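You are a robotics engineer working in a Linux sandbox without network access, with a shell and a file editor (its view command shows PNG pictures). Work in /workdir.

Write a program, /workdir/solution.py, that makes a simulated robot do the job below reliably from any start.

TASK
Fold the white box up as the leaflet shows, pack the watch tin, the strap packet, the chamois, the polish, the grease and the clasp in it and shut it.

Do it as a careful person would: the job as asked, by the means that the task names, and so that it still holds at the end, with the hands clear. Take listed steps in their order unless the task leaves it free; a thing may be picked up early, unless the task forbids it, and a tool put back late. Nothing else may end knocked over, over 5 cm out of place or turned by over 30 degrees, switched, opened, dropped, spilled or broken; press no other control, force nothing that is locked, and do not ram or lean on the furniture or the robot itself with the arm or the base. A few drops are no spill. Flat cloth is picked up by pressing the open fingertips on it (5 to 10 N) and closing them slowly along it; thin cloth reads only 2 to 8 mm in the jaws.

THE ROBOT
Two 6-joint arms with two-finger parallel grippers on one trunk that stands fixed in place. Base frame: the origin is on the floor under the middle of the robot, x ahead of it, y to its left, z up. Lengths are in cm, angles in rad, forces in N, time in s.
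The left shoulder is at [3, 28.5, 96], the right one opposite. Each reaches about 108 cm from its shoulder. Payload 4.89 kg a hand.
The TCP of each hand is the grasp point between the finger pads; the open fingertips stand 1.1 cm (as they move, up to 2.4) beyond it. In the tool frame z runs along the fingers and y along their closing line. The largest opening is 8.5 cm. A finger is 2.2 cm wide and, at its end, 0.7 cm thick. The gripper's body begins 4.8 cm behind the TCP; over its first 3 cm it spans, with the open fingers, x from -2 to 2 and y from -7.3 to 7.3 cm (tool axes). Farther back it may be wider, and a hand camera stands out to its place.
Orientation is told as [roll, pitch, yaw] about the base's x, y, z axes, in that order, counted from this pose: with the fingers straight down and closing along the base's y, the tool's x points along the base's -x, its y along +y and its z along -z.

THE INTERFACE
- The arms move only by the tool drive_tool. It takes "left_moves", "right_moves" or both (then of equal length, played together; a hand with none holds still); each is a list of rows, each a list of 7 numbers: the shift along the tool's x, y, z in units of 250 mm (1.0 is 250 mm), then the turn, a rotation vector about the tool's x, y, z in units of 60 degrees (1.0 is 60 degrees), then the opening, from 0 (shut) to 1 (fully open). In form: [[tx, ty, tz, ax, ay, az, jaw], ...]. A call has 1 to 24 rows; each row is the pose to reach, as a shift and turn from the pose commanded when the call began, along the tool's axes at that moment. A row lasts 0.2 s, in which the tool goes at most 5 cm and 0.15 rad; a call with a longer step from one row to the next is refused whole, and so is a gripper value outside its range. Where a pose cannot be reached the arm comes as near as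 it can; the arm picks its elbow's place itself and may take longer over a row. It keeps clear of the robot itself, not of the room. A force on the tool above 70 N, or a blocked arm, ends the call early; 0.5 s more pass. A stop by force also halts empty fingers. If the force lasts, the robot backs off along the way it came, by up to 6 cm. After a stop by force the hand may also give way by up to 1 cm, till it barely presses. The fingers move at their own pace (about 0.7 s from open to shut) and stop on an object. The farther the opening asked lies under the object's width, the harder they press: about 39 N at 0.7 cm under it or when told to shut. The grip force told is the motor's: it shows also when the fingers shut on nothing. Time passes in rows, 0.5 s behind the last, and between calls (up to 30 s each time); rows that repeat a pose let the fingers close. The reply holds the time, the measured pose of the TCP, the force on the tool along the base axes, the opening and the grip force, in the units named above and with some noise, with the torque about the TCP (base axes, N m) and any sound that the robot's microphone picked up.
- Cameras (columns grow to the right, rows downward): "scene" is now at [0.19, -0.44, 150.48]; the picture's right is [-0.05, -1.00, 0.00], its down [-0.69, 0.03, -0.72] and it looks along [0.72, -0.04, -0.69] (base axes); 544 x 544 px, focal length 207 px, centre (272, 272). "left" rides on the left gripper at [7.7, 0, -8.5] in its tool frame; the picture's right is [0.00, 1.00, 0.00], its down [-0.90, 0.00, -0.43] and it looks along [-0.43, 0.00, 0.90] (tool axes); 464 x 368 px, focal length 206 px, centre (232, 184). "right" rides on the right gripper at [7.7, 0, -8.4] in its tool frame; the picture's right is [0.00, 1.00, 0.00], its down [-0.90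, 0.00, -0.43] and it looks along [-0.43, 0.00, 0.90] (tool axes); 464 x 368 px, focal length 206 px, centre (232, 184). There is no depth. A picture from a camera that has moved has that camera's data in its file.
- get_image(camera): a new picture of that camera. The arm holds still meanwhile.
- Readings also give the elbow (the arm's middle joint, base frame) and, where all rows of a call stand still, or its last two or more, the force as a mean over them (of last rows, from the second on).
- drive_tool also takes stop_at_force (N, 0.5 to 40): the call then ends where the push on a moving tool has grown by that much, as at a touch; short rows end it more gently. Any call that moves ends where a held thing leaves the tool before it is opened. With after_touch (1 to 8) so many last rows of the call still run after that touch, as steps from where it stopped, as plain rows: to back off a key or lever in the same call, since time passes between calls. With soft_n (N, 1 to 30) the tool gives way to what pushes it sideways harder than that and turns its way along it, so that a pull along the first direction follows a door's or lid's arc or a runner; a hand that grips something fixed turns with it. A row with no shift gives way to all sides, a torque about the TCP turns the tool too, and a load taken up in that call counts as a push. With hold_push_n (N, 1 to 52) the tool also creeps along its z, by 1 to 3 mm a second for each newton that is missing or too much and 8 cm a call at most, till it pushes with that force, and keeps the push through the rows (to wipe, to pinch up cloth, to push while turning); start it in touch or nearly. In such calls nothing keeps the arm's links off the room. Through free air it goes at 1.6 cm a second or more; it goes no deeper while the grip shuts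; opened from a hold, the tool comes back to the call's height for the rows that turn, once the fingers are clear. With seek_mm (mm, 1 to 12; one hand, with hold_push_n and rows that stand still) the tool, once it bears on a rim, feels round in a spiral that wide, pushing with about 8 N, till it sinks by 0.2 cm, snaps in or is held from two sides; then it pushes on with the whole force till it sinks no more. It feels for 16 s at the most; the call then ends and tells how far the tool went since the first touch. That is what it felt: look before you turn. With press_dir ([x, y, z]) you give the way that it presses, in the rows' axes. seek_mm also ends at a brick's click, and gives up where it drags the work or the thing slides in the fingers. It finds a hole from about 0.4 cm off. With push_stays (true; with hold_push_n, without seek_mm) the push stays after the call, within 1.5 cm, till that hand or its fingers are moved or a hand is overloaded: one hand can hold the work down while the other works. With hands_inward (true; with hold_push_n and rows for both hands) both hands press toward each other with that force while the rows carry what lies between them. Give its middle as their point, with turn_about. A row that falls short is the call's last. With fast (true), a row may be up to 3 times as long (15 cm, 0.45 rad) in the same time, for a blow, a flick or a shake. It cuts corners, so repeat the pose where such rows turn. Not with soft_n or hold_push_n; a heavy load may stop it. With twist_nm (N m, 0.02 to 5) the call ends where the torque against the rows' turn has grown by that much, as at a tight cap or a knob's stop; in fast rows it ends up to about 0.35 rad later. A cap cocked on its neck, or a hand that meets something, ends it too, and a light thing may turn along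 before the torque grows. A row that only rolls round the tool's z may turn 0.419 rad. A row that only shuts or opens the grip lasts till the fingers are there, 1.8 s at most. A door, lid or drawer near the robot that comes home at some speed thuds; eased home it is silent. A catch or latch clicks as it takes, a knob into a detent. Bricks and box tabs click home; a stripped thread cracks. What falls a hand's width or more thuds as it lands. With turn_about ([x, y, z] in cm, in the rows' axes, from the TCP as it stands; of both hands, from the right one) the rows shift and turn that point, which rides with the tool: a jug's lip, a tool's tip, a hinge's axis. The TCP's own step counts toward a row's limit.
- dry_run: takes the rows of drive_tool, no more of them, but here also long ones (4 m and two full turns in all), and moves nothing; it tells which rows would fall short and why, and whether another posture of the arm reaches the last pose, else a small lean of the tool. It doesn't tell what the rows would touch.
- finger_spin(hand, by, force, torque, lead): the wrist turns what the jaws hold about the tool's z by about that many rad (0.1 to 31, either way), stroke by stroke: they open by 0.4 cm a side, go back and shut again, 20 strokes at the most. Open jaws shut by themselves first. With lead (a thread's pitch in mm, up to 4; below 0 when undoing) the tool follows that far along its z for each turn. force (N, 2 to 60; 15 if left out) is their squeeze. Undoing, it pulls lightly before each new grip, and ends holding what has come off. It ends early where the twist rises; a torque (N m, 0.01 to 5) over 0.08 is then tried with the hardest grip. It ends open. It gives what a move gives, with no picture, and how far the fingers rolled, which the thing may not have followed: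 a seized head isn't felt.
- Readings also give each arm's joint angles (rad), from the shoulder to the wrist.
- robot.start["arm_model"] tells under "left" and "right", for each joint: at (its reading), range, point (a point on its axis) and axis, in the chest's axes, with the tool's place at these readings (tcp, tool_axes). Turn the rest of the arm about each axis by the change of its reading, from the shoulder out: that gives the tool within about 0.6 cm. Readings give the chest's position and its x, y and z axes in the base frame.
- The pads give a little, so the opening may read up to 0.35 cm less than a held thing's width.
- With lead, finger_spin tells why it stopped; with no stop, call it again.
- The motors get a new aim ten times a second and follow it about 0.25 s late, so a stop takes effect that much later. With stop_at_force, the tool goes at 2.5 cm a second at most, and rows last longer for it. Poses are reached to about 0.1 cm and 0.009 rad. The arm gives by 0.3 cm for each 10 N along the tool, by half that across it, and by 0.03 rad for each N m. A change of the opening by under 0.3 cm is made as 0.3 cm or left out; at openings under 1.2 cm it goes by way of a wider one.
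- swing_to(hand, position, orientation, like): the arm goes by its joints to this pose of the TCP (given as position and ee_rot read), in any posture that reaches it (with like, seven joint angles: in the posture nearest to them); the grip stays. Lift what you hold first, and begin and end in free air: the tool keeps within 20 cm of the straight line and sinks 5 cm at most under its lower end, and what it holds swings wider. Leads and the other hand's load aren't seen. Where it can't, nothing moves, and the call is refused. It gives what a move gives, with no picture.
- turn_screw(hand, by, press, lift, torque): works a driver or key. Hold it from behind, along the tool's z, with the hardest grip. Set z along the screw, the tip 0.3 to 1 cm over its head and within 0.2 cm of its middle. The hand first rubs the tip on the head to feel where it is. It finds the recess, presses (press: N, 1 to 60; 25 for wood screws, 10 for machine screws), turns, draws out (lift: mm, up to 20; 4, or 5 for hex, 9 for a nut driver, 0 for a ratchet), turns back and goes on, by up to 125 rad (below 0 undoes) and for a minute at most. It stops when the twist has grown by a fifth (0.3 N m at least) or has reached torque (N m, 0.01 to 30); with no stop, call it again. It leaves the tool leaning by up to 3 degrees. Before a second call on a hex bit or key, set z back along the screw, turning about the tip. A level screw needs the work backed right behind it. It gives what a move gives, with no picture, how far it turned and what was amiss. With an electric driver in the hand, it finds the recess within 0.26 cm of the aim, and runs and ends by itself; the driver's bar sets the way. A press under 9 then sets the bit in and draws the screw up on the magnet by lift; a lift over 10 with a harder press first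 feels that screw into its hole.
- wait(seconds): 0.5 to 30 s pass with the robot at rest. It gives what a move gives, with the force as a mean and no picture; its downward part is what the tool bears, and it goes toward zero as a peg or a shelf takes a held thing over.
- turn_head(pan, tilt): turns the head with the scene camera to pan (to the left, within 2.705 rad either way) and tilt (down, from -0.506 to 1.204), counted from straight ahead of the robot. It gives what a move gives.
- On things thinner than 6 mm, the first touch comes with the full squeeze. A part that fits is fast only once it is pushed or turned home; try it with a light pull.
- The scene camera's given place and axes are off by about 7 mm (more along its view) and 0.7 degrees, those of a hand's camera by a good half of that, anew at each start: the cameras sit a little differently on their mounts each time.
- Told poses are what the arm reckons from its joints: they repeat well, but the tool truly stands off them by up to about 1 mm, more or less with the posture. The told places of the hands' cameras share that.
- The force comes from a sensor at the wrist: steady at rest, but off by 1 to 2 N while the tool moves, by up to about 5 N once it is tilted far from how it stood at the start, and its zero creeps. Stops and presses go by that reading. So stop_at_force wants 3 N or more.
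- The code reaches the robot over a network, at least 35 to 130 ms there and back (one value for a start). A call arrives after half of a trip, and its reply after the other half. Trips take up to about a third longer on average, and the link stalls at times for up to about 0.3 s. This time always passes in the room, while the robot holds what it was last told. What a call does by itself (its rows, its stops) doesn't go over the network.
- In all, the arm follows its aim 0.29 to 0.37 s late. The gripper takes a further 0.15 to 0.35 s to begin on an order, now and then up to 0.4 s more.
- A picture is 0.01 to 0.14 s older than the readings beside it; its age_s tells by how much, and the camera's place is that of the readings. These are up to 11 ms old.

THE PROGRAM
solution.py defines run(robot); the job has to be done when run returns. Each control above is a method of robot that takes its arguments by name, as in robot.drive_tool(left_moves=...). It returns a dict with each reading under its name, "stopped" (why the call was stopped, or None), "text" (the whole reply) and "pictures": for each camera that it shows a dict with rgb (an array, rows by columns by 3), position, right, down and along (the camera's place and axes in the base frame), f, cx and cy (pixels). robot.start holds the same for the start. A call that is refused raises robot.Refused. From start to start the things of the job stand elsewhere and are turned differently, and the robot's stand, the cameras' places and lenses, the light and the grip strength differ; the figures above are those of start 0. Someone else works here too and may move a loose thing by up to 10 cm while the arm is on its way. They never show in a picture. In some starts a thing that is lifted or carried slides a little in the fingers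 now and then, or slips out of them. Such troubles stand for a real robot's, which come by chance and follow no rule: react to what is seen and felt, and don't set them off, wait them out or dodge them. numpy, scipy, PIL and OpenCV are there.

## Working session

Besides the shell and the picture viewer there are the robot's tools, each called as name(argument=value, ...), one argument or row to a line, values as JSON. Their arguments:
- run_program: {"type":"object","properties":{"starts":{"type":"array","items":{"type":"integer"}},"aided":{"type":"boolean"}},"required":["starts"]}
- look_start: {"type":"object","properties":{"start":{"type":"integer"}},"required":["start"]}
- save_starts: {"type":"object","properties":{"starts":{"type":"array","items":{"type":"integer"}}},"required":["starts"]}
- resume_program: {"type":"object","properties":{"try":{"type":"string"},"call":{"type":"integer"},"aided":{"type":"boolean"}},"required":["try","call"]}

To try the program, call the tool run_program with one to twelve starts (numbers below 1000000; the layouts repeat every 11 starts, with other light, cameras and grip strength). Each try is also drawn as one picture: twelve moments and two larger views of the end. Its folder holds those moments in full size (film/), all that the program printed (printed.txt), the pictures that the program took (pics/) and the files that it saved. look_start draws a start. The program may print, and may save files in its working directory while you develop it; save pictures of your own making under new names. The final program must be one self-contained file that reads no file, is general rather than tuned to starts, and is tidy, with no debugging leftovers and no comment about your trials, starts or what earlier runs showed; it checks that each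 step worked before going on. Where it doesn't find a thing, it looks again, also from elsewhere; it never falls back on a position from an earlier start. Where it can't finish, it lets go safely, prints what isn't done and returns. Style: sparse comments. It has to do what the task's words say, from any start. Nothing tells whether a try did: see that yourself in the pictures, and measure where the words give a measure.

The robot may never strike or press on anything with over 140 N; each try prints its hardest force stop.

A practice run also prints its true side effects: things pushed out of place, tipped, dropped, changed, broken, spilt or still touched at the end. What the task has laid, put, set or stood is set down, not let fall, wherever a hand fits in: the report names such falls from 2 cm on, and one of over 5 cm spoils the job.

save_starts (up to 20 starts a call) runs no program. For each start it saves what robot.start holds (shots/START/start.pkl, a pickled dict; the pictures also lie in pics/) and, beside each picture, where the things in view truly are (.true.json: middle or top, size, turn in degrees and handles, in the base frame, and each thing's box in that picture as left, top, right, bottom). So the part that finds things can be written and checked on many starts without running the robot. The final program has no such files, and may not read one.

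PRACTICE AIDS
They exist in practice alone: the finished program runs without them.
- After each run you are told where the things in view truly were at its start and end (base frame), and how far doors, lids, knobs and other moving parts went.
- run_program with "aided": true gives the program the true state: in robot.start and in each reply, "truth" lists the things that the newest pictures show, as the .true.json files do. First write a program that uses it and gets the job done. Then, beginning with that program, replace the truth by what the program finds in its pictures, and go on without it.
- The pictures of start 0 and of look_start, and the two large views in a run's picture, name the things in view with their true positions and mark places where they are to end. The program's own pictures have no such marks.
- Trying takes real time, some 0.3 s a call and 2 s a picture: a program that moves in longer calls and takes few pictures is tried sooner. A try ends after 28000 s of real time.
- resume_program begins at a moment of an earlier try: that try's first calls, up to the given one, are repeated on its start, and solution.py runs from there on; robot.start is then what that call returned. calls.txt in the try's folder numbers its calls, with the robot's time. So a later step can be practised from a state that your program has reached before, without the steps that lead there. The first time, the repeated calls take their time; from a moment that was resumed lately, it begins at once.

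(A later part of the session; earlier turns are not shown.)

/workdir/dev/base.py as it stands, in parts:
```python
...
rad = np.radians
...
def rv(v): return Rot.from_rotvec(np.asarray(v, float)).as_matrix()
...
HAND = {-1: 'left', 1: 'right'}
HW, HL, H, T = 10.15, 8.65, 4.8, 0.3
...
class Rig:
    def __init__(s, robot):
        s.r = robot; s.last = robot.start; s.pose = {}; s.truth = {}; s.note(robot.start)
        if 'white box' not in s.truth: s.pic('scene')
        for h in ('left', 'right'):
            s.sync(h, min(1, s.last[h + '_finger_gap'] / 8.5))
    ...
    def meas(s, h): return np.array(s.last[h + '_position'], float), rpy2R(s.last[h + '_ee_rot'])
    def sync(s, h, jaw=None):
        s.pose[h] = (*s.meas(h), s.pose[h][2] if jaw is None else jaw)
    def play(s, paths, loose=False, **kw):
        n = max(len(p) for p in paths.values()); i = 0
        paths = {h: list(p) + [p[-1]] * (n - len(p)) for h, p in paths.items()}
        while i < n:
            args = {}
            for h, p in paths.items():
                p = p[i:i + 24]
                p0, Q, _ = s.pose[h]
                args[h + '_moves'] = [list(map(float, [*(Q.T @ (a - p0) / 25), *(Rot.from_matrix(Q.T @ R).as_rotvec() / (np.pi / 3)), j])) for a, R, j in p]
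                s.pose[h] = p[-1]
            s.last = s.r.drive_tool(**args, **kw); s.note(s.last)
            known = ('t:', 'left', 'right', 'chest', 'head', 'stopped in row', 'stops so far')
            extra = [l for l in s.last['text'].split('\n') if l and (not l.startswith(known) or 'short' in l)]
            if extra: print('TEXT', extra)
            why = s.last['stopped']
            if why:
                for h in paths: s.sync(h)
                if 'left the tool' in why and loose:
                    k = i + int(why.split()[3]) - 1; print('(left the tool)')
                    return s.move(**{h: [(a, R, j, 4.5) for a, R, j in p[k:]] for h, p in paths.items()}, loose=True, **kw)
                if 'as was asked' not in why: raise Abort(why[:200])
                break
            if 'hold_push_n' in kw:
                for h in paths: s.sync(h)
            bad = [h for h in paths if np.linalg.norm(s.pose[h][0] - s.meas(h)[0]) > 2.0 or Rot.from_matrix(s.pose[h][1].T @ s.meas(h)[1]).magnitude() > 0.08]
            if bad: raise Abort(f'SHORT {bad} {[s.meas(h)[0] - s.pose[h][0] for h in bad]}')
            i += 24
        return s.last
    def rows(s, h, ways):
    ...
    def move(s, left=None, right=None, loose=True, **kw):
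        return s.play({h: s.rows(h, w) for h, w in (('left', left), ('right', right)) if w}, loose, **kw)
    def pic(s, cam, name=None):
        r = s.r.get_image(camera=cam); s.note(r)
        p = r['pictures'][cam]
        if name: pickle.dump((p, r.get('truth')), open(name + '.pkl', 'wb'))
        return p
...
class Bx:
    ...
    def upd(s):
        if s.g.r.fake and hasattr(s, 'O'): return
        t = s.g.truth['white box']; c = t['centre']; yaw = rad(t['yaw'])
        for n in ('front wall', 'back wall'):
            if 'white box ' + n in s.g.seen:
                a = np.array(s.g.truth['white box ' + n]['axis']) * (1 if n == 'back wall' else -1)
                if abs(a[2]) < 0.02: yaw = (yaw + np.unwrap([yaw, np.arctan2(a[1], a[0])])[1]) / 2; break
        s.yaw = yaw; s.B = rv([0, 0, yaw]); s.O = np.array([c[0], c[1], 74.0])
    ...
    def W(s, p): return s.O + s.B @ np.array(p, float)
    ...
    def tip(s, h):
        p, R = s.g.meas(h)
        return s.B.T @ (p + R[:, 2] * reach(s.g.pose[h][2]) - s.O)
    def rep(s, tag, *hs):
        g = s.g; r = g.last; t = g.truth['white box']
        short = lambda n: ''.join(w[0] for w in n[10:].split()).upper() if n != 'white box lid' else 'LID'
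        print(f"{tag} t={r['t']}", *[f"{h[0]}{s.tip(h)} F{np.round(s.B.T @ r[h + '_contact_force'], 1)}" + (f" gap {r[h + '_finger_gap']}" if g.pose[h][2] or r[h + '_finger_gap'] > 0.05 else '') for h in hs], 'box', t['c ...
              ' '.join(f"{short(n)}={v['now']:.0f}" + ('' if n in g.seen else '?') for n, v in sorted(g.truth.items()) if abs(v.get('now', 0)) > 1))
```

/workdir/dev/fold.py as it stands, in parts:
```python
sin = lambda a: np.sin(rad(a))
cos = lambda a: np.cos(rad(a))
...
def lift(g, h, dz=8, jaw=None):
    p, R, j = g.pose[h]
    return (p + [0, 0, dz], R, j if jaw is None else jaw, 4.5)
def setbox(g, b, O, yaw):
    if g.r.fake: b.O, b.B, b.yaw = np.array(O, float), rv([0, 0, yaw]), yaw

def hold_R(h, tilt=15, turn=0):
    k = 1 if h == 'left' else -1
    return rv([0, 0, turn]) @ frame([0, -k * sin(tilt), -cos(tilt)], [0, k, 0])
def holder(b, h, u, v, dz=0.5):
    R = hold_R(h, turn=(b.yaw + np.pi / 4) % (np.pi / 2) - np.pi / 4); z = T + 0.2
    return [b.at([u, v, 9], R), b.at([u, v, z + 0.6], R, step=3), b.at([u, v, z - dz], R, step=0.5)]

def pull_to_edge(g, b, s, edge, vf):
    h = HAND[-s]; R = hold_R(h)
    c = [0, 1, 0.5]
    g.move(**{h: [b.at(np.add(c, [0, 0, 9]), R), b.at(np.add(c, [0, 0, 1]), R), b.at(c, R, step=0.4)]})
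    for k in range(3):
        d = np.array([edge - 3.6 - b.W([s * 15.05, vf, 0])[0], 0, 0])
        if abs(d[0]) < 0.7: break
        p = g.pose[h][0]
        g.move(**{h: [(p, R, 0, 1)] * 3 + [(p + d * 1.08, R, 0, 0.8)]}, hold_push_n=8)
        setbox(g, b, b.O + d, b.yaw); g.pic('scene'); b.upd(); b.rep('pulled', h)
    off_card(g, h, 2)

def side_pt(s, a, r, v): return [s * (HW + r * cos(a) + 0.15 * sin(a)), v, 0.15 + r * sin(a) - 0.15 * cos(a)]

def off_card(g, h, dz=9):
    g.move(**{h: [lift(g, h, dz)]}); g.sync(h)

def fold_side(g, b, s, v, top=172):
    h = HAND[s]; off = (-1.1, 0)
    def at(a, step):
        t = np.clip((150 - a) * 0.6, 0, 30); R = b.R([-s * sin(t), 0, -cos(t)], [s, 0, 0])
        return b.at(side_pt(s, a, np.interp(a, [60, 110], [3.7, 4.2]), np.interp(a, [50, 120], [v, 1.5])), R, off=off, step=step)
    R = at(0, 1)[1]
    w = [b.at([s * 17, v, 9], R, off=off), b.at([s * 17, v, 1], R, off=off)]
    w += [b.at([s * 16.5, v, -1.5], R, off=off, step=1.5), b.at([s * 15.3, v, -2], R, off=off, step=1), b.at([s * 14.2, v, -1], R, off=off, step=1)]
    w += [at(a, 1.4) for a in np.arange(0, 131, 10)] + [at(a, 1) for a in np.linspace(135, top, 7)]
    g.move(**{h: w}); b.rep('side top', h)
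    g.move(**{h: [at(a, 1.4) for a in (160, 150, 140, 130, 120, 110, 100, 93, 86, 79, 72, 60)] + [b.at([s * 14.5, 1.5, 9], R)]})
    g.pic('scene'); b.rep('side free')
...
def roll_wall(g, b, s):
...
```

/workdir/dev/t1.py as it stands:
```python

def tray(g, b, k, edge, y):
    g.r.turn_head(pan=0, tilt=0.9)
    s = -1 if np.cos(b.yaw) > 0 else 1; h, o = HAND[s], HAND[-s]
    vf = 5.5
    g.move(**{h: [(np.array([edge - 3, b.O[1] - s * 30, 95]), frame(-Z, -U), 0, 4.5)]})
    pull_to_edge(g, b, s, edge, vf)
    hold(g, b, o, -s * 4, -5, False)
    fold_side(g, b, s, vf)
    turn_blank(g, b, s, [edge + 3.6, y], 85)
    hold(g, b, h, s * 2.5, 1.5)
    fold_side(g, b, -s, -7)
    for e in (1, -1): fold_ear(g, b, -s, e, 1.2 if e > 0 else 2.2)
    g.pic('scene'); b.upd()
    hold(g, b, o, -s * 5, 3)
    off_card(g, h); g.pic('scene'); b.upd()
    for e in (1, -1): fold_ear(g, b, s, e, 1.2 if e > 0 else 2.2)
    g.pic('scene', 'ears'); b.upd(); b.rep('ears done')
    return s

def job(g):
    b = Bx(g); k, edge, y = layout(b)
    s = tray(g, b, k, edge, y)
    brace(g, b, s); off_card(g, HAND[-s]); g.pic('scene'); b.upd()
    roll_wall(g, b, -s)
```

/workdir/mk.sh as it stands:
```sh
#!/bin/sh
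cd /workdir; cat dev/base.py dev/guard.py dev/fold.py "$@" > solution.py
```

resume_program(
  try="026_start1",
  call=93,
  aided=true,
)

```text
start 1: the program ran to its end; ended at 183 s after 13 calls; force stops 0; side effects: post box is still touched; post box left side is still touched; picture: runs/027_start1/film.png
truly, at the start (base frame, cm): white box middle [79.3, -3.1, 74.1], turned -17.0 degrees; watch tin middle [102.9, -35.8, 75.1], turned 122.0 degrees; white box inside top [79.4, -2.9, 74.3], turned -17.0 degrees; strap packet middle [63.5, -35.0, 74.9], turned -87.0 degrees; chamois middle [91.0, 44.4, 74.8], turned -1.0 degrees; polish middle [84.2, -29.7, 74.9], turned -79.0 degrees; grease middle [97.3, 32.4, 74.9], turned -74.0 degrees; clasp middle [81.0, 41.1, 74.8], turned 172.0 degrees; white box left lid wing middle [74.6, 21.2, 74.1], turned to 0.0 degrees (shut 90.0, open 0.0); white box left front ear middle [64.1, -10.2, 74.1], turned to -0.0 degrees (shut 90.0, open 0.0); white box inner wall middle [74.5, -18.9, 74.1], turned to -0.0 degrees (shut 90.0, open 0.0); white box left back ear middle [70.5, 11.1, 74.1], turned to 0.0 degrees (shut 90.0, open 0.0); white box wall top middle [75.3, -16.3, 74.1], turned to -0.0 degrees (shut 90.0, open 0.0); white box front wall middle [76.1, -13.7, 74.1], turned to -0.0 degrees (shut 90.0, open 0.0); white box lid middle [85.6, 17.6, 74.1], turned to 0.0 degrees (shut 90.0, open 0.0); white box lid flap middle [88.5, 27.3, 74.1], turned to 0.0 degrees (shut 90.0, open 0.0)
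truly, at the end (base frame, cm): white box middle [64.2, -4.2, 74.1], turned -90.0 degrees; white box inside top [64.4, -4.2, 74.3], turned -90.0 degrees; strap packet middle [63.5, -35.0, 74.9], turned -87.0 degrees; polish middle [84.2, -29.7, 74.9], turned -79.0 degrees; white box left back ear middle [72.5, 3.2, 76.5], turned to 89.4 degrees (shut 90.0, open 0.0); white box left side middle [64.2, 5.9, 76.6], turned to 91.6 degrees (shut 90.0, open 0.0); white box back wall middle [75.3, -4.2, 74.2], turned to 0.1 degrees (shut 90.0, open 0.0); white box wall top middle [55.9, -4.2, 78.9], turned to 91.0 degrees (shut 90.0, open 0.0); white box inner wall middle [56.3, -4.2, 76.6], turned to 88.2 degrees (shut 90.0, open 0.0); white box front wall middle [55.6, -4.2, 76.6], turned to 90.4 degrees (shut 90.0, open 0.0); white box left front ear middle [55.9, 2.9, 76.5], turned to 89.9 degrees (shut 90.0, open 0.0); white box right back ear middle [72.5, -11.7, 76.6], turned to 90.9 degrees (shut 90.0, open 0.0); white box right side middle [64.2, -14.4, 76.6], turned to 89.4 degrees (shut 90.0, open 0.0); white box left lid wing middle [86.1, 7.4, 74.2], turned to 0.0 degrees (shut 90.0, open 0.0); white box lid middle [85.8, -4.2, 74.2], turned to -0.1 degrees (shut 90.0, open 0.0); white box right lid wing middle [86.2, -15.7, 74.2], turned to 0.0 degrees (shut 90.0, open 0.0)
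truly, parts that move: white box left lid wing turns from 90 (shut) to 0 (open) degrees: 0 at the start, 0 to 0 on the way, 0 at the end; white box left front ear turns from 90 (shut) to 0 (open) degrees: -0 at the start, -0 to 90.5 on the way, 89.9 at the end; white box inner wall turns from 90 (shut) to 0 (open) degrees: -0 at the start, -0 to 111.5 on the way, 88.2 at the end; white box left back ear turns from 90 (shut) to 0 (open) degrees: 0 at the start, 0 to 89.4 on the way, 89.4 at the end; white box wall top turns from 90 (shut) to 0 (open) degrees: -0 at the start, -0 to 91 on the way, 91 at the end; white box front wall turns from 90 (shut) to 0 (open) degrees: -0 at the start, -0 to 90.6 on the way, 90.4 at the end; white box lid turns from 90 (shut) to 0 (open) degrees: 0 at the start, -0.2 to 0 on the way, -0.1 at the end; white box lid flap turns from 90 (shut) to 0 (open) degrees: 0 at the start, 0 to 0 on the way, 0 at the end
above t=171.9 r[ 0.97 -8.07  5.6 ] F[ 0.3 -0.5  0.1] box [64.2, -4.2, 74.1] -90.0  FW=90 IW=108 LBE=89 LFE=90 LS=92 RBE=91 RS=88 WT=71
push 10 t=173.8 r[ 0.95 -8.06  5.25] F[ 1.  -0.4  8.6] box [64.2, -4.2, 74.1] -90.0  FW=90 IW=108 LBE=89 LFE=90 LS=92 RBE=91 RS=88 WT=71
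push 20 t=175.8 r[ 0.95 -8.06  5.21] F[ 2.5 -3.1 19. ] box [64.2, -4.2, 74.1] -90.0  FW=90 IW=107 LBE=89 LFE=90 LS=92 RBE=91 RS=88 WT=72
push 30 t=177.8 r[ 0.96 -8.02  5.13] F[ 4.3 -7.1 30.8] box [64.2, -4.2, 74.1] -90.0  FW=90 IW=106 LBE=89 LFE=90 LS=92 RBE=91 RS=88 WT=73
TEXT ['heard: click, click']
push 40 t=179.8 r[ 0.95 -7.87  4.99] F[ 5.6 -5.3 39.4] box [64.2, -4.2, 74.1] -90.0  FW=91 IW=90 LBE=89 LFE=90 LS=92 RBE=91 RS=89 WT=89
push 50 t=181.8 r[ 0.94 -7.86  4.97] F[ 6.9 -7.5 49. ] box [64.2, -4.2, 74.1] -90.0  FW=91 IW=88 LBE=89 LFE=90 LS=92 RBE=91 RS=89 WT=91
t: 181.8
left_position: [69.35, 2.72, 75.81]
left_ee_rot: [-0.024, 0.328, -0.009]
left_contact_force: [-0.3, 4.8, 34.1]
left_mean force: [-0.34, 4.65, 33.87]
left_still pressing with: 35
left_torque: [-0.77, -0.4, 0.11]
left_finger_gap: 7.55
left_grasp_force: 18.9
left_joint angles: [0.332, 0.991, 0.0, 1.049, 1.733, 1.443, 0.307]
left_elbow: [39.39, 29.79, 119.28]
right_position: [56.33, -5.15, 81.39]
right_ee_rot: [0.003, -0.004, -0.003]
right_contact_force: [-7.5, -6.9, 49.0]
right_mean force: [-7.64, -6.49, 49.14]
right_torque: [-0.1, 0.27, 0.04]
right_finger_gap: 0.0
right_grasp_force: 28.0
right_joint angles: [0.414, 0.552, 0.0, 1.77, 2.325, 1.569, 0.417]
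right_elbow: [26.1, -32.39, 132.2]
right joints allow a turn about the tool's z of: [2.618, -3.316]
chest position: [-0.14, 0.0, 96.01]
chest axes: [[1.0, 0.0, 0.0018], [0.0, 1.0, 0.0], [-0.0018, 0.0, 1.0]]
head pan, tilt: [-0.002, 0.899]
ABORT SHORT ['right'] [array([-0.11,  0.01, -2.21])]
```

```bash
cd /workdir; python3 - <<'E'
s=open('dev/base.py').read()
s=s.replace("""            if 'hold_push_n' in kw:
                for h in paths: s.sync(h)
""","""            if 'hold_push_n' in kw:
                for h in paths:
                    s.sync(h); p, R, j = s.pose[h]; f = R.T @ s.last[h + '_contact_force']
                    s.pose[h] = (p - R @ (f * [0.015, 0.015, 0.03]), R, j)
                    s.pressed[h] = p
""").replace("s.pose = {}; s.truth","s.pose = {}; s.pressed = {}; s.heard = ''; s.truth").replace("            if extra: print('TEXT', extra)\n","            if extra: print('TEXT', extra); s.heard += ' '.join(extra)\n")
s=s.replace("s.meas(h)[0]) > 2.0 or","s.meas(h)[0]) > 2.5 or")
open('dev/base.py','w').write(s)
s=open('dev/fold.py').read()
s=s.replace("""    p, R, j = g.pose[h]
    g.move(**{h: [(p, R, 0, 1)] * 5}, hold_push_n=26""","""    p, R, j = g.pose[h]
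    g.move(**{h: [(p, R, 0, 1)] * 5}, hold_push_n=26""")
old=s[s.index("    p, R, j = g.pose[h]\n    g.move(**{h: [(p, R, 0.05, 0.3)] * 5})"):s.index("LAY = ")]
new='''    p, R, j = g.pose[h]
    g.move(**{h: [(p, R, 0.09, 0.3)] * 5}); g.pic('scene'); b.rep('pinch', h)

def press(g, h, f, n=6, d=-Z, **kw):
    p, R, j = g.pose[h]
    g.move(**{h: [(p, R, j, 1)] * n}, hold_push_n=f, press_dir=list(R.T @ d), **kw)

def seat_tabs(g, b, s):
    h = HAND[s]; c = b.tip(h); j = 0.09
    R = b.R(-Z * cos(55) - s * U * sin(55), -s * U)
    g.move(**{h: [b.at([c[0] - s * 1.5, c[1], 3.3], R, j, 0.3)]})
    g.heard = ''
    for f in (30, 42, 52):
        press(g, h, f, 9 if f == 30 else 6); g.pic('scene'); b.rep(f'push {f}', h)
        if 'click' in g.heard: break
    g.move(**{h: [b.at([0, c[1], 3.6], R, 0.25, 0.6)]})
    g.move(**{h: [lift(g, h, 6)]}); g.sync(h)
    if 'click' not in g.heard:
        R = b.R(-Z, -V)
        g.move(**{h: [b.at([0, -8.0, 9], R, 0), b.at([0, -8.0, 5.6], R, 0, 1)]})
        for f in (35, 52):
            press(g, h, f); g.pic('scene'); b.rep(f'tip push {f}', h)
            if 'click' in g.heard: break
        off_card(g, h, 5)
    g.pic('scene'); b.upd(); b.rep('seated')

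def raise_lid(g, b, s, edge):
    h, o = HAND[s], HAND[-s]
    R = b.R(-Z, [-s, 0, 0]); c = np.array([s * 2.0, -8.29, 1.8])
    g.move(**{h: [b.at(c + Z * 6, R, 0.35), b.at(c, R, 0.35, 2)]})
    g.move(**{h: [b.at(c, R, 0.1)]}); p = g.pose[h][0]
    g.move(**{h: [(p, R, 0, 1)]}); b.rep('wall held', h)
    po, Ro, jo = g.pose[o]; Rf = b.R(-Z, -V)
    g.move(**{o: [(po + b.B @ [-s * 0.6, 0, 1.8], Ro, jo, 1), (po + b.B @ [-s * 0.6, 0, 10], Ro, jo, 4), b.at([-s * 22, 12, 24], Rf, 0)]}); g.sync(o)
    piv = np.array([0, -8.8, 0]); adv = edge + 11.5 - b.O[0]
    def carry(a, dv, dz):
        Q = b.B @ rv(U * rad(a)) @ b.B.T
        return (b.W(piv + [0, dv, dz]) + Q @ (p - b.W(piv)), Q @ R, 0, 2)
    g.move(**{h: [carry(0, 0, 0.4), carry(15, 0, 0.4), carry(30, 0, 0.4), carry(45, 0, 0.4)]}); g.pic('scene'); b.rep('tilted', h)
    end = piv + 42.8 * np.array([0, cos(45), sin(45)])
    w = [b.at([-s * 22, end[1] + 3, end[2] + 3], Rf, 0), b.at([-s * 3, end[1] + 3.5, end[2] + 3], Rf, 0), b.at([-s * 3, end[1] + 3.5, end[2] - 3], Rf, 0, 2)]
    g.move(**{o: w}); g.pic('scene'); b.rep('behind', o)
    rows = {h: [], o: []}
    for f in np.linspace(0, 1, 22)[1:]:
        a = 45 * (1 - f); tot = 95 * f; dv = adv * f
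        bw, ld = a + tot * 0.62, a + tot
        e = piv + [0, dv, 0.4] + 17.45 * np.array([0, cos(a), sin(a)]) + 4.8 * np.array([0, cos(bw), sin(bw)]) + 20.55 * np.array([0, cos(ld), sin(ld)])
        rows[h].append(carry(a, dv, 0.4)); rows[o].append(b.at([-s * 3, e[1] + 1.25 + max(0, 2 - 8 * f), e[2] - 3], Rf, 0, 4.9))
    g.move(**rows); g.pic('scene'); b.rep('lid up', h, o)
    g.move(**{h: [carry(0, adv, 0)], o: [(g.pose[o][0] + b.B @ [0, 17, -4], None, 0, 3)]})
    setbox(g, b, b.O + b.B @ [0, adv, 0], b.yaw); g.pic('scene'); b.upd(); b.rep('relaxed', h, o)
    g.move(**{h: [(g.pose[h][0], R, 0.35, 1)]})
    R = b.R(-Z * cos(55) + V * sin(55), -V)
    g.move(**{h: [lift(g, h, 7), b.at([s * 3, -8.3, 9], R, 0), b.at([s * 3, -8.3, 5.6], R, 0, 1.5, off=(1.1, 0))]})
    press(g, h, 15, 6, push_stays=True); g.pic('scene'); b.rep('top held', h)
    w = []
    for tot in np.arange(50, 166, 8.2):
        bw = min(90, tot * 0.58); t = np.clip(tot - 95, 0, 45)
        P = np.array([-s * 3, HL, 0.15]) + 4.8 * np.array([0, cos(bw), sin(bw)]) + np.interp(tot, [70, 100, 130], [20.5, 17.5, 14]) * np.array([0, cos(tot), sin(tot)]) + 0.15 * np.array([0, sin(tot), -cos(tot)])
        w.append(b.at(P - Z * np.interp(tot, [70, 100], [3, 0]), Rf, 0, 3, off=(1.1, 0)))
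    g.move(**{o: w}); g.pic('scene'); b.rep('pre-closed', o)
    g.move(**{o: w[::-1][:11] + [b.at([-s * 3, 20, 30], Rf, 0)]}); g.pic('scene'); b.rep('lid free', o)
    off_card(g, h, 6); g.pic('scene', 'lidup'); b.upd(); b.rep('done')

'''
s=s.replace(old,new); open('dev/fold.py','w').write(s)
s=open('dev/t1.py').read()
s=s.replace("    roll_wall(g, b, -s)\n","    roll_wall(g, b, -s); seat_tabs(g, b, -s); raise_lid(g, b, -s, edge)\n"); open('dev/t1.py','w').write(s)
E
cat > dev/t3.py <<'E'

def job(g):
    g.pic('scene'); b = Bx(g); g.pose['right'] = (*g.pose['right'][:2], 0.09)
    p, R, j = g.pose['left']; g.pose['left'] = (p - Z * 1.0, R, 7 / 8.5)
    seat_tabs(g, b, 1); raise_lid(g, b, 1, 59)
E
./mk.sh dev/t1.py; python3 dev/fake.py 1 9 2 | grep "^==\|guard\|ABORT\|Error\|^t "; ./mk.sh dev/t3.py
```

```text
== start 1
ABORT guard: left row 3 unreachable 17.5 q=[0.13 1.14 0.03 1.01 1.57 0.13]
t 167.6 calls 66
== start 9
ABORT guard: right row 3 unreachable 28.2 q=[-0.02  1.31  0.03  0.77  1.57 -0.02]
t 167.6 calls 66
== start 2
guard: clearance 0.9 row 8 [ 44.43 -18.33 107.67   4.  ] [ 39.36 -20.15 117.52   6.3 ]
guard: clearance 0.6 row 13 [ 68.26  -8.68 101.5    4.2 ] [ 72.44 -16.61 101.52   4.2 ]
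guard: clearance 0.6 row 0 [ 68.05  -8.8  102.35   4.2 ] [ 72.44 -16.61 101.52   4.2 ]
guard: clearance 1.2 row 11 [ 66.74 -15.66  95.41   3.  ] [ 72.44 -16.61 101.52   4.2 ]
guard: fast joint left 2 [-0.    0.21 -0.46 -0.25 -0.   -0.  ]
ABORT guard: left row 3 unreachable 76.9 q=[ 0.08  0.61  2.23 -1.15  1.57  0.06]
t 169.0 calls 66
```

```bash
cd /workdir; python3 - <<'E'
s=open('dev/fold.py').read()
old=s[s.index("    po, Ro, jo = g.pose[o]; Rf"):s.index("LAY = ")]
new='''    po, Ro, jo = g.pose[o]; Rf = b.R(-Z * cos(40) + s * U * sin(40), [-s, 0, 0])
    g.move(**{o: [(po + b.B @ [-s * 0.6, 0, 1.8], Ro, jo, 1), (po + b.B @ [-s * 0.6, 0, 10], Ro, jo, 4), b.at([-s * 17, 19, 12], Rf, 0)]}); g.sync(o)
    piv = np.array([0, -8.8, 0]); adv = edge + 11.5 - b.O[0]
    def carry(a, dv, dz):
        Q = b.B @ rv(U * rad(a)) @ b.B.T
        return (b.W(piv + [0, dv, dz]) + Q @ (p - b.W(piv)), Q @ R, 0, 2)
    g.move(**{h: [carry(0, 0, 0.4), carry(15, 0, 0.4)]}); g.pic('scene'); b.rep('tilted', h)
    e = lambda a: np.array([0, cos(a), sin(a)])
    def finger(P, ld, u, back=0):
        deep = np.interp(ld, [0, 60, 100], [2.6, 1.6, 0])
        return b.at(P - U * s * u + e(ld - 90) * (0.15 + 0.8 * sin(ld) + back) - Z * deep * max(0, cos(ld)), Rf, 0, 3)
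    P = piv + Z * 0.4 + 30.25 * e(15)
    g.move(**{o: [finger(P, 15, 16.5, 1.5), finger(P, 15, 12.3, 1.5)]}); g.pic('scene'); b.rep('behind', o)
    rows = {h: [], o: []}
    for f in np.linspace(0, 1, 22)[1:]:
        a = 15 * (1 - f); tot = 100 * f; dv = adv * f
        P = piv + [0, dv, 0.4] + 17.45 * e(a) + 4.8 * e(a + tot * 0.72) + 8 * e(a + tot)
        rows[h].append(carry(a, dv, 0.4)); rows[o].append(finger(P, a + tot, 12.3 - f))
    g.move(**rows); g.pic('scene', 'lid1'); b.rep('lid up', h, o)
    g.move(**{h: [carry(0, adv, 0)]})
    setbox(g, b, b.O + b.B @ [0, adv, 0], b.yaw); g.pic('scene'); b.upd()
    def arc(tot):
        P = V * HL + Z * 0.15 + 4.8 * e(min(90, tot * 0.7)) + np.interp(tot, [80, 130], [8, 12]) * e(tot)
        return finger(P, tot, np.interp(tot, [60, 100, 120], [12, 11.3, 8]))
    g.move(**{o: [arc(t) for t in range(90, 29, -10)]}); g.pic('scene'); b.rep('relaxed', h, o)
    g.move(**{h: [(g.pose[h][0], R, 0.35, 1)]})
    R = b.R(-Z * cos(55) + V * sin(55), -V)
    g.move(**{h: [lift(g, h, 7), b.at([0, -8.3, 9], R, 0), b.at([0, -8.3, 5.6], R, 0, 1.5, off=(1.1, 0))]})
    press(g, h, 25, 6, push_stays=True); g.pic('scene'); b.rep('top held', h)
    g.move(**{o: [arc(t) for t in range(40, 161, 10)]}); g.pic('scene', 'lid2'); b.rep('pre-closed', o, h)
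    g.move(**{o: [arc(t) for t in range(150, 59, -10)] + [b.at([-s * 20, 17, 15], Rf, 0)]}); g.pic('scene'); b.rep('lid free', o)
    off_card(g, h, 6); g.pic('scene', 'lidup'); b.upd(); b.rep('done')

'''
s=s.replace(old,new); open('dev/fold.py','w').write(s)
E
./mk.sh dev/t1.py; python3 dev/fake.py 1 9 2 10 | grep "^==\|guard\|ABORT\|Error\|^t "; ./mk.sh dev/t3.py
```

```text
== start 1
t 193.6 calls 76
== start 9
t 193.6 calls 76
== start 2
guard: clearance 0.9 row 8 [ 44.43 -18.33 107.67   4.  ] [ 39.36 -20.15 117.52   6.3 ]
guard: clearance 0.6 row 13 [ 68.26  -8.68 101.5    4.2 ] [ 72.44 -16.61 101.52   4.2 ]
guard: clearance 0.6 row 0 [ 68.05  -8.8  102.35   4.2 ] [ 72.44 -16.61 101.52   4.2 ]
guard: clearance 1.2 row 11 [ 66.74 -15.66  95.41   3.  ] [ 72.44 -16.61 101.52   4.2 ]
t 195.0 calls 76
== start 10
t 192.8 calls 76
```

resume_program(
  try="022_start1",
  call=79,
  aided=true,
)

```text
start 1: the program ran to its end; ended at 212 s after 36 calls; force stops 0; side effects: none; picture: runs/028_start1/film.png
truly, at the start (base frame, cm): white box middle [79.3, -3.1, 74.1], turned -17.0 degrees; watch tin middle [102.9, -35.8, 75.1], turned 122.0 degrees; white box inside top [79.4, -2.9, 74.3], turned -17.0 degrees; strap packet middle [63.5, -35.0, 74.9], turned -87.0 degrees; chamois middle [91.0, 44.4, 74.8], turned -1.0 degrees; polish middle [84.2, -29.7, 74.9], turned -79.0 degrees; grease middle [97.3, 32.4, 74.9], turned -74.0 degrees; clasp middle [81.0, 41.1, 74.8], turned 172.0 degrees; white box left lid wing middle [74.6, 21.2, 74.1], turned to 0.0 degrees (shut 90.0, open 0.0); white box left front ear middle [64.1, -10.2, 74.1], turned to -0.0 degrees (shut 90.0, open 0.0); white box inner wall middle [74.5, -18.9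, 74.1], turned to -0.0 degrees (shut 90.0, open 0.0); white box left back ear middle [70.5, 11.1, 74.1], turned to 0.0 degrees (shut 90.0, open 0.0); white box wall top middle [75.3, -16.3, 74.1], turned to -0.0 degrees (shut 90.0, open 0.0); white box front wall middle [76.1, -13.7, 74.1], turned to -0.0 degrees (shut 90.0, open 0.0); white box lid middle [85.6, 17.6, 74.1], turned to 0.0 degrees (shut 90.0, open 0.0); white box lid flap middle [88.5, 27.3, 74.1], turned to 0.0 degrees (shut 90.0, open 0.0)
truly, at the end (base frame, cm): white box middle [71.1, -5.6, 74.1], turned -97.0 degrees; watch tin middle [102.9, -35.8, 75.1], turned 122.0 degrees; white box inside top [71.3, -5.6, 74.3], turned -97.0 degrees; chamois middle [91.0, 44.4, 74.8], turned -1.0 degrees; polish middle [84.2, -29.7, 74.9], turned -79.0 degrees; grease middle [97.3, 32.4, 74.9], turned -74.0 degrees; clasp middle [81.0, 41.1, 74.8], turned 172.0 degrees; white box wall top middle [62.8, -4.5, 78.9], turned to 91.5 degrees (shut 90.0, open 0.0); white box front wall middle [62.5, -4.5, 76.6], turned to 89.4 degrees (shut 90.0, open 0.0); white box inner wall middle [63.2, -4.6, 76.6], turned to 87.7 degrees (shut 90.0, open 0.0); white box left front ear middle [63.7, 2.6, 76.5], turned to 89.6 degrees (shut 90.0, open 0.0); white box left lid wing middle [88.4, 3.9, 84.7], turned to 4.0 degrees (shut 90.0, open 0.0); white box left side middle [72.4, 4.5, 76.6], turned to 91.3 degrees (shut 90.0, open 0.0); white box right side middle [69.9, -15.7, 76.6], turned to 89.3 degrees (shut 90.0, open 0.0); white box left back ear middle [80.3, 0.7, 76.5], turned to 89.4 degrees (shut 90.0, open 0.0); white box right back ear middle [78.4, -14.0, 76.6], turned to 91.0 degrees (shut 90.0,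 open 0.0)
truly, parts that move: white box left lid wing turns from 90 (shut) to 0 (open) degrees: 0 at the start, 0 to 4.2 on the way, 4 at the end; white box left front ear turns from 90 (shut) to 0 (open) degrees: -0 at the start, -0 to 89.9 on the way, 89.6 at the end; white box inner wall turns from 90 (shut) to 0 (open) degrees: -0 at the start, -0 to 111.3 on the way, 87.7 at the end; white box left back ear turns from 90 (shut) to 0 (open) degrees: 0 at the start, 0 to 105.4 on the way, 89.4 at the end; white box wall top turns from 90 (shut) to 0 (open) degrees: -0 at the start, -0 to 91.5 on the way, 91.5 at the end; white box front wall turns from 90 (shut) to 0 (open) degrees: -0 at the start, -0 to 90.5 on the way, 89.4 at the end; white box lid turns from 90 (shut) to 0 (open) degrees: 0 at the start, -1.3 to 73.7 on the way, 35.7 at the end; white box lid flap turns from 90 (shut) to 0 (open) degrees: 0 at the start, -20.4 to 0 on the way, -5.8 at the end
push 30 t=159.4 r[ 0.15 -8.3   1.83] F[-0.2 -5.2 30.3] gap 0.96 box [64.2, -4.3, 74.1] -90.0  FW=90 IW=108 LBE=89 LFE=90 LS=92 RBE=91 RS=88 WT=72
push 42 t=161.4 r[ 0.22 -8.27  1.7 ] F[-2.1 -7.2 43.3] gap 0.99 box [64.2, -4.3, 74.1] -90.0  FW=90 IW=106 LBE=89 LFE=90 LS=92 RBE=91 RS=88 WT=73
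TEXT ['heard: click, click']
push 52 t=163.5 r[ 0.25 -8.28  1.44] F[-1.4 -7.9 51. ] gap 0.96 box [64.2, -4.3, 74.1] -90.0  FW=90 IW=90 LBE=89 LFE=90 LS=92 RBE=91 RS=89 WT=90
seated t=166.6 box [64.2, -4.3, 74.1] -90.0  FW=89 IW=88 LBE=89 LFE=90 LS=92 RBE=91 RS=89 WT=91
wall held t=176.8 r[ 1.95 -8.29  1.79] F[ 1.  -2.2  0.5] gap 0.96 box [64.2, -4.3, 74.1] -90.0  FW=90 IW=90 LBE=89 LFE=90 LS=92 RBE=91 RS=89 WT=91
(left the tool)
tilted t=184.1 r[ 1.99 -8.69  2.3 ] F[-0.  -0.8 -1.1] gap 0.96 box [64.0, -4.3, 76.8] -90.0 15 BW=-2? FW=90 IW=90 LBE=89 LFE=90 LS=92 LID=-1? RBE=91? RS=89 WT=90
behind t=185.9 l[-12.31  20.86   4.12] F[ 0.3  1.6 -0.5] box [64.0, -4.4, 76.8] -90.0 14 BW=-2? FW=90 IW=90 LBE=89 LFE=90 LS=92 LID=-1 RBE=91? RS=89 WT=90
lid up t=190.9 r[ 1.94 -1.85  2.21] F[ 1.5 -2.2 -0.3] gap 0.96 l[-11.33  15.98  12.98] F[-0.8  2.  -0.1] box [70.7, -4.3, 74.8] -90.0 2 BW=-2? FW=90 IW=90 LBE=89 LFE=90 LLW=3 LS=92 LID=8 RBE=91? RS=89 WT=90
relaxed t=194.2 r[ 1.98 -8.35  1.87] F[ 0.6 -0.8  2.6] gap 0.96 l[-11.97  20.26   3.55] F[0.5 1.6 0.9] box [70.7, -4.3, 74.2] -90.0  BW=32 FW=90 IW=90 LBE=89 LFE=90 LLW=2 LS=92 RBE=91? RS=89 WT=90
top held t=202.5 r[-0.03 -7.59  5.9 ] F[ 1.9 -2.  26. ] box [70.7, -4.4, 74.2] -90.0  BW=33 FW=90 IW=90 LBE=89 LFE=90 LLW=2 LS=92 RBE=91 RS=89 WT=89
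pre-closed t=206.3 l[-8.05 -2.34  9.85] F[1.3 6.8 8.7] r[ 0.06 -7.7   5.84] F[ 5.7 -5.8 23.7] box [71.3, -5.6, 75.9] -97.0 12 BW=91 FW=89 IW=88 LBE=105 LFE=90 LLW=4 LS=91 LID=74 LF=-20 RBE=106 RS=89 WT=92
lid free t=210.2 l[-20.    16.97  15.04] F[ 0.7  1.1 -0.2] box [71.3, -5.6, 75.9] -97.0 12 BW=47 FW=89 IW=88 LBE=90 LFE=90 LLW=4 LS=91 LID=36? LF=-6? RBE=91 RS=89 WT=92
done t=211.4 box [71.1, -5.6, 74.1] -97.0  BW=36 FW=89 IW=88 LBE=89 LFE=90 LLW=4 LS=91 LID=36? LF=-6? RBE=91 RS=89 WT=92
```

View /workdir/runs/028_start1/film.png

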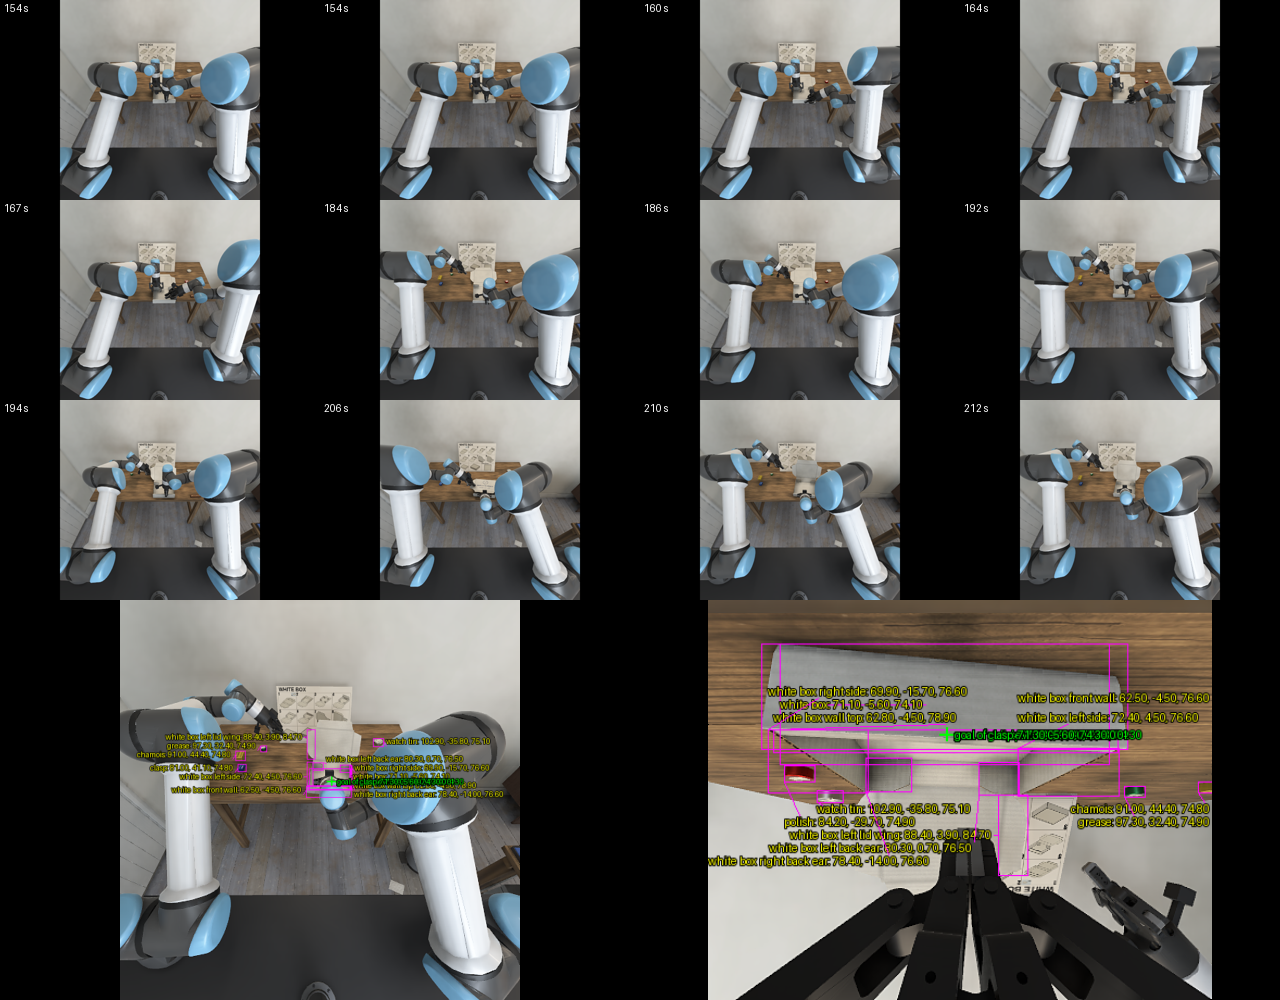

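```bash
cd /workdir; python3 - <<'E'
s=open('dev/fold.py').read()
s=s.replace("""    def arc(tot):
        P = V * HL + Z * 0.15 + 4.8 * e(min(90, tot * 0.7)) + np.interp(tot, [80, 130], [8, 12]) * e(tot)
        return finger(P, tot, np.interp(tot, [60, 100, 120], [12, 11.3, 8]))
    g.move(**{o: [arc(t) for t in range(90, 29, -10)]})""","""    def arc(tot, r=None):
        P = V * HL + Z * 0.15 + 4.8 * e(min(90, tot * 0.7)) + (r or np.interp(tot, [40, 160], [11.5, 9.5])) * e(tot)
        return finger(P, tot, 11.5)
    g.move(**{o: [arc(t, 8) for t in range(90, 29, -10)] + [arc(22)]})""")
s=s.replace("b.at([0, -8.3, 9], R, 0), b.at([0, -8.3, 5.6], R, 0, 1.5, off=(1.1, 0))","b.at([-s * 2, -8.1, 9], R, 0), b.at([-s * 2, -8.1, 5.6], R, 0, 1.5, off=(1.1, 0))")
s=s.replace("R = b.R(-Z * cos(55) + V * sin(55), -V)","R = b.R(-Z * cos(62) + V * sin(62), -V)").replace("press(g, h, 25, 6, push_stays=True)","press(g, h, 30, 7, push_stays=True)")
s=s.replace("g.move(**{o: [arc(t) for t in range(40, 161, 10)]})","g.move(**{o: [arc(t) for t in range(30, 121, 10)]}); g.pic('scene'); b.rep('half', o, h)\n    g.move(**{o: [arc(t) for t in range(130, 161, 10)]})")
open('dev/fold.py','w').write(s)
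E
./mk.sh dev/t1.py; python3 dev/fake.py 1 9 | grep "^==\|guard\|ABORT\|Error\|^t "; ./mk.sh dev/t3.py
```

```text
== start 1
t 194.5 calls 77
== start 9
ABORT guard: right row 8 unreachable 3.5 q=[-0.09  1.55  0.03  1.46  0.88 -1.68]
t 176.1 calls 69
```

resume_program(
  try="022_start1",
  call=79,
  aided=true,
)

```text
start 1: the program ran to its end; ended at 214 s after 38 calls; force stops 0; side effects: none; picture: runs/029_start1/film.png
truly, at the start (base frame, cm): white box middle [79.3, -3.1, 74.1], turned -17.0 degrees; watch tin middle [102.9, -35.8, 75.1], turned 122.0 degrees; white box inside top [79.4, -2.9, 74.3], turned -17.0 degrees; strap packet middle [63.5, -35.0, 74.9], turned -87.0 degrees; chamois middle [91.0, 44.4, 74.8], turned -1.0 degrees; polish middle [84.2, -29.7, 74.9], turned -79.0 degrees; grease middle [97.3, 32.4, 74.9], turned -74.0 degrees; clasp middle [81.0, 41.1, 74.8], turned 172.0 degrees; white box left lid wing middle [74.6, 21.2, 74.1], turned to 0.0 degrees (shut 90.0, open 0.0); white box left front ear middle [64.1, -10.2, 74.1], turned to -0.0 degrees (shut 90.0, open 0.0); white box inner wall middle [74.5, -18.9, 74.1], turned to -0.0 degrees (shut 90.0, open 0.0); white box left back ear middle [70.5, 11.1, 74.1], turned to 0.0 degrees (shut 90.0, open 0.0); white box wall top middle [75.3, -16.3, 74.1], turned to -0.0 degrees (shut 90.0, open 0.0); white box front wall middle [76.1, -13.7, 74.1], turned to -0.0 degrees (shut 90.0, open 0.0); white box lid middle [85.6, 17.6, 74.1], turned to 0.0 degrees (shut 90.0, open 0.0); white box lid flap middle [88.5, 27.3, 74.1], turned to 0.0 degrees (shut 90.0, open 0.0)
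truly, at the end (base frame, cm): white box middle [70.5, -4.4, 74.1], turned -91.0 degrees; watch tin middle [102.9, -35.8, 75.1], turned 122.0 degrees; white box inside top [70.7, -4.4, 74.3], turned -91.0 degrees; chamois middle [91.0, 44.4, 74.8], turned -1.0 degrees; polish middle [84.2, -29.7, 74.9], turned -79.0 degrees; grease middle [97.3, 32.4, 74.9], turned -74.0 degrees; clasp middle [81.0, 41.1, 74.8], turned 172.0 degrees; white box wall top middle [62.2, -4.3, 78.9], turned to 94.7 degrees (shut 90.0, open 0.0); white box front wall middle [61.8, -4.3, 76.6], turned to 89.4 degrees (shut 90.0, open 0.0); white box inner wall middle [62.6, -4.3, 76.5], turned to 84.5 degrees (shut 90.0, open 0.0); white box left front ear middle [62.3, 2.9, 76.5], turned to 89.6 degrees (shut 90.0, open 0.0); white box left lid wing middle [84.6, 7.0, 85.8], turned to 1.5 degrees (shut 90.0, open 0.0); white box left side middle [70.7, 5.7, 76.6], turned to 91.6 degrees (shut 90.0, open 0.0); white box right side middle [70.4, -14.6, 76.6], turned to 89.8 degrees (shut 90.0, open 0.0); white box left back ear middle [79.0, 2.9, 76.5], turned to 89.4 degrees (shut 90.0, open 0.0); white box lid flap middle [86.6, -4.6, 95.3], turned to 0.0 degrees (shut 90.0, open 0.0)
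truly, parts that move: white box left lid wing turns from 90 (shut) to 0 (open) degrees: 0 at the start, 0 to 3.5 on the way, 1.5 at the end; white box left front ear turns from 90 (shut) to 0 (open) degrees: -0 at the start, -0 to 90 on the way, 89.6 at the end; white box inner wall turns from 90 (shut) to 0 (open) degrees: -0 at the start, -0 to 111.3 on the way, 84.5 at the end; white box left back ear turns from 90 (shut) to 0 (open) degrees: 0 at the start, 0 to 90.1 on the way, 89.4 at the end; white box wall top turns from 90 (shut) to 0 (open) degrees: -0 at the start, -0 to 94.7 on the way, 94.7 at the end; white box front wall turns from 90 (shut) to 0 (open) degrees: -0 at the start, -0 to 90.5 on the way, 89.4 at the end; white box lid turns from 90 (shut) to 0 (open) degrees: 0 at the start, -1.3 to 71.9 on the way, 34 at the end; white box lid flap turns from 90 (shut) to 0 (open) degrees: 0 at the start, 0 to 0 on the way, 0 at the end
push 30 t=159.4 r[ 0.16 -8.3   1.83] F[ 0.5 -4.4 28. ] gap 0.96 box [64.2, -4.3, 74.1] -90.0  FW=90 IW=108 LBE=89 LFE=90 LS=92 RBE=91 RS=88 WT=71
push 42 t=161.4 r[ 0.22 -8.29  1.7 ] F[-1.4 -6.9 42.1] gap 0.99 box [64.2, -4.3, 74.1] -90.0  FW=90 IW=106 LBE=89 LFE=90 LS=92 RBE=91 RS=88 WT=73
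TEXT ['heard: click, click']
push 52 t=163.5 r[ 0.25 -8.28  1.43] F[ 1.1 -8.5 51.2] gap 0.96 box [64.2, -4.3, 74.1] -90.0  FW=90 IW=90 LBE=89 LFE=90 LS=92 RBE=91 RS=89 WT=90
seated t=166.6 box [64.2, -4.3, 74.1] -90.0  FW=89 IW=88 LBE=89 LFE=90 LS=92 RBE=91 RS=89 WT=91
wall held t=176.8 r[ 1.94 -8.32  1.77] F[0.6 1.7 0.6] gap 0.96 box [64.2, -4.3, 74.1] -90.0  FW=90 IW=90 LBE=89 LFE=90 LS=92 RBE=91 RS=89 WT=91
(left the tool)
tilted t=184.1 r[ 1.98 -8.85  2.28] F[-0.1 -0.6 -1.2] gap 0.96 box [63.8, -4.3, 76.8] -90.0 14 BW=-2? FW=90 IW=90 LBE=89? LFE=90 LS=92 LID=-1? RBE=91 RS=89 WT=90
behind t=185.9 l[-12.28  20.83   4.11] F[ 0.3  1.3 -0.7] box [63.8, -4.4, 76.8] -90.0 15 BW=-2 FW=90 IW=90 LBE=89 LFE=90 LS=92 LID=-1 RBE=91? RS=89 WT=90
lid up t=190.9 r[ 1.94 -1.99  2.19] F[ 0.7 -2.1 -0.5] gap 0.96 l[-11.29  15.94  13.  ] F[-0.1  1.7  0. ] box [70.5, -4.1, 74.8] -90.0 3 BW=-2? FW=90 IW=90 LBE=89 LFE=90 LLW=3 LS=92 LID=9 RBE=91? RS=89 WT=90
relaxed t=194.6 r[ 2.06 -8.3   1.99] F[-0.4 -0.5  3.6] gap 0.96 l[-11.44  24.06   3.23] F[0.2 1.1 0.6] box [70.6, -4.3, 74.4] -90.0 1 BW=-2? FW=90 IW=90 LBE=89 LFE=90 LS=92 RBE=91 RS=89 WT=90
top held t=203.4 r[-2.04 -7.56  5.95] F[ 1.  -0.8 29. ] box [70.5, -4.4, 74.2] -91.0  BW=28 FW=90 IW=88 LBE=89 LFE=90 LS=92 RBE=91? RS=89 WT=92
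half t=206.2 l[-11.54   4.71  14.21] F[-0.1  3.6  0.7] r[-2.01 -7.69  5.93] F[ 1.6 -4.8 29.3] box [70.5, -4.4, 74.5] -91.0 2 BW=90? FW=90 IW=85 LBE=90 LFE=90 LLW=4 LS=92 LID=26 RBE=91? RS=90 WT=94
pre-closed t=208.7 l[-11.51  -0.21   8.58] F[1.  1.3 1.8] r[-2.04 -7.57  5.93] F[ 0.7 -1.6 28.7] box [70.5, -4.4, 74.1] -91.0  BW=90 FW=90 IW=85 LBE=90 LFE=90 LLW=3 LS=92 LID=72 RBE=91 RS=90 WT=94
lid free t=213.0 l[-19.87  17.08  15.  ] F[0.8 0.9 0.6] box [70.5, -4.4, 74.1] -91.0  BW=44 FW=90 IW=84 LBE=89 LFE=90 LLW=2 LS=92 LID=34? RBE=91 RS=90 WT=95
done t=214.2 box [70.5, -4.4, 74.1] -91.0  BW=44? FW=89 IW=84 LBE=89 LFE=90 LLW=2 LS=92 LID=34? RBE=91 RS=90 WT=95
```

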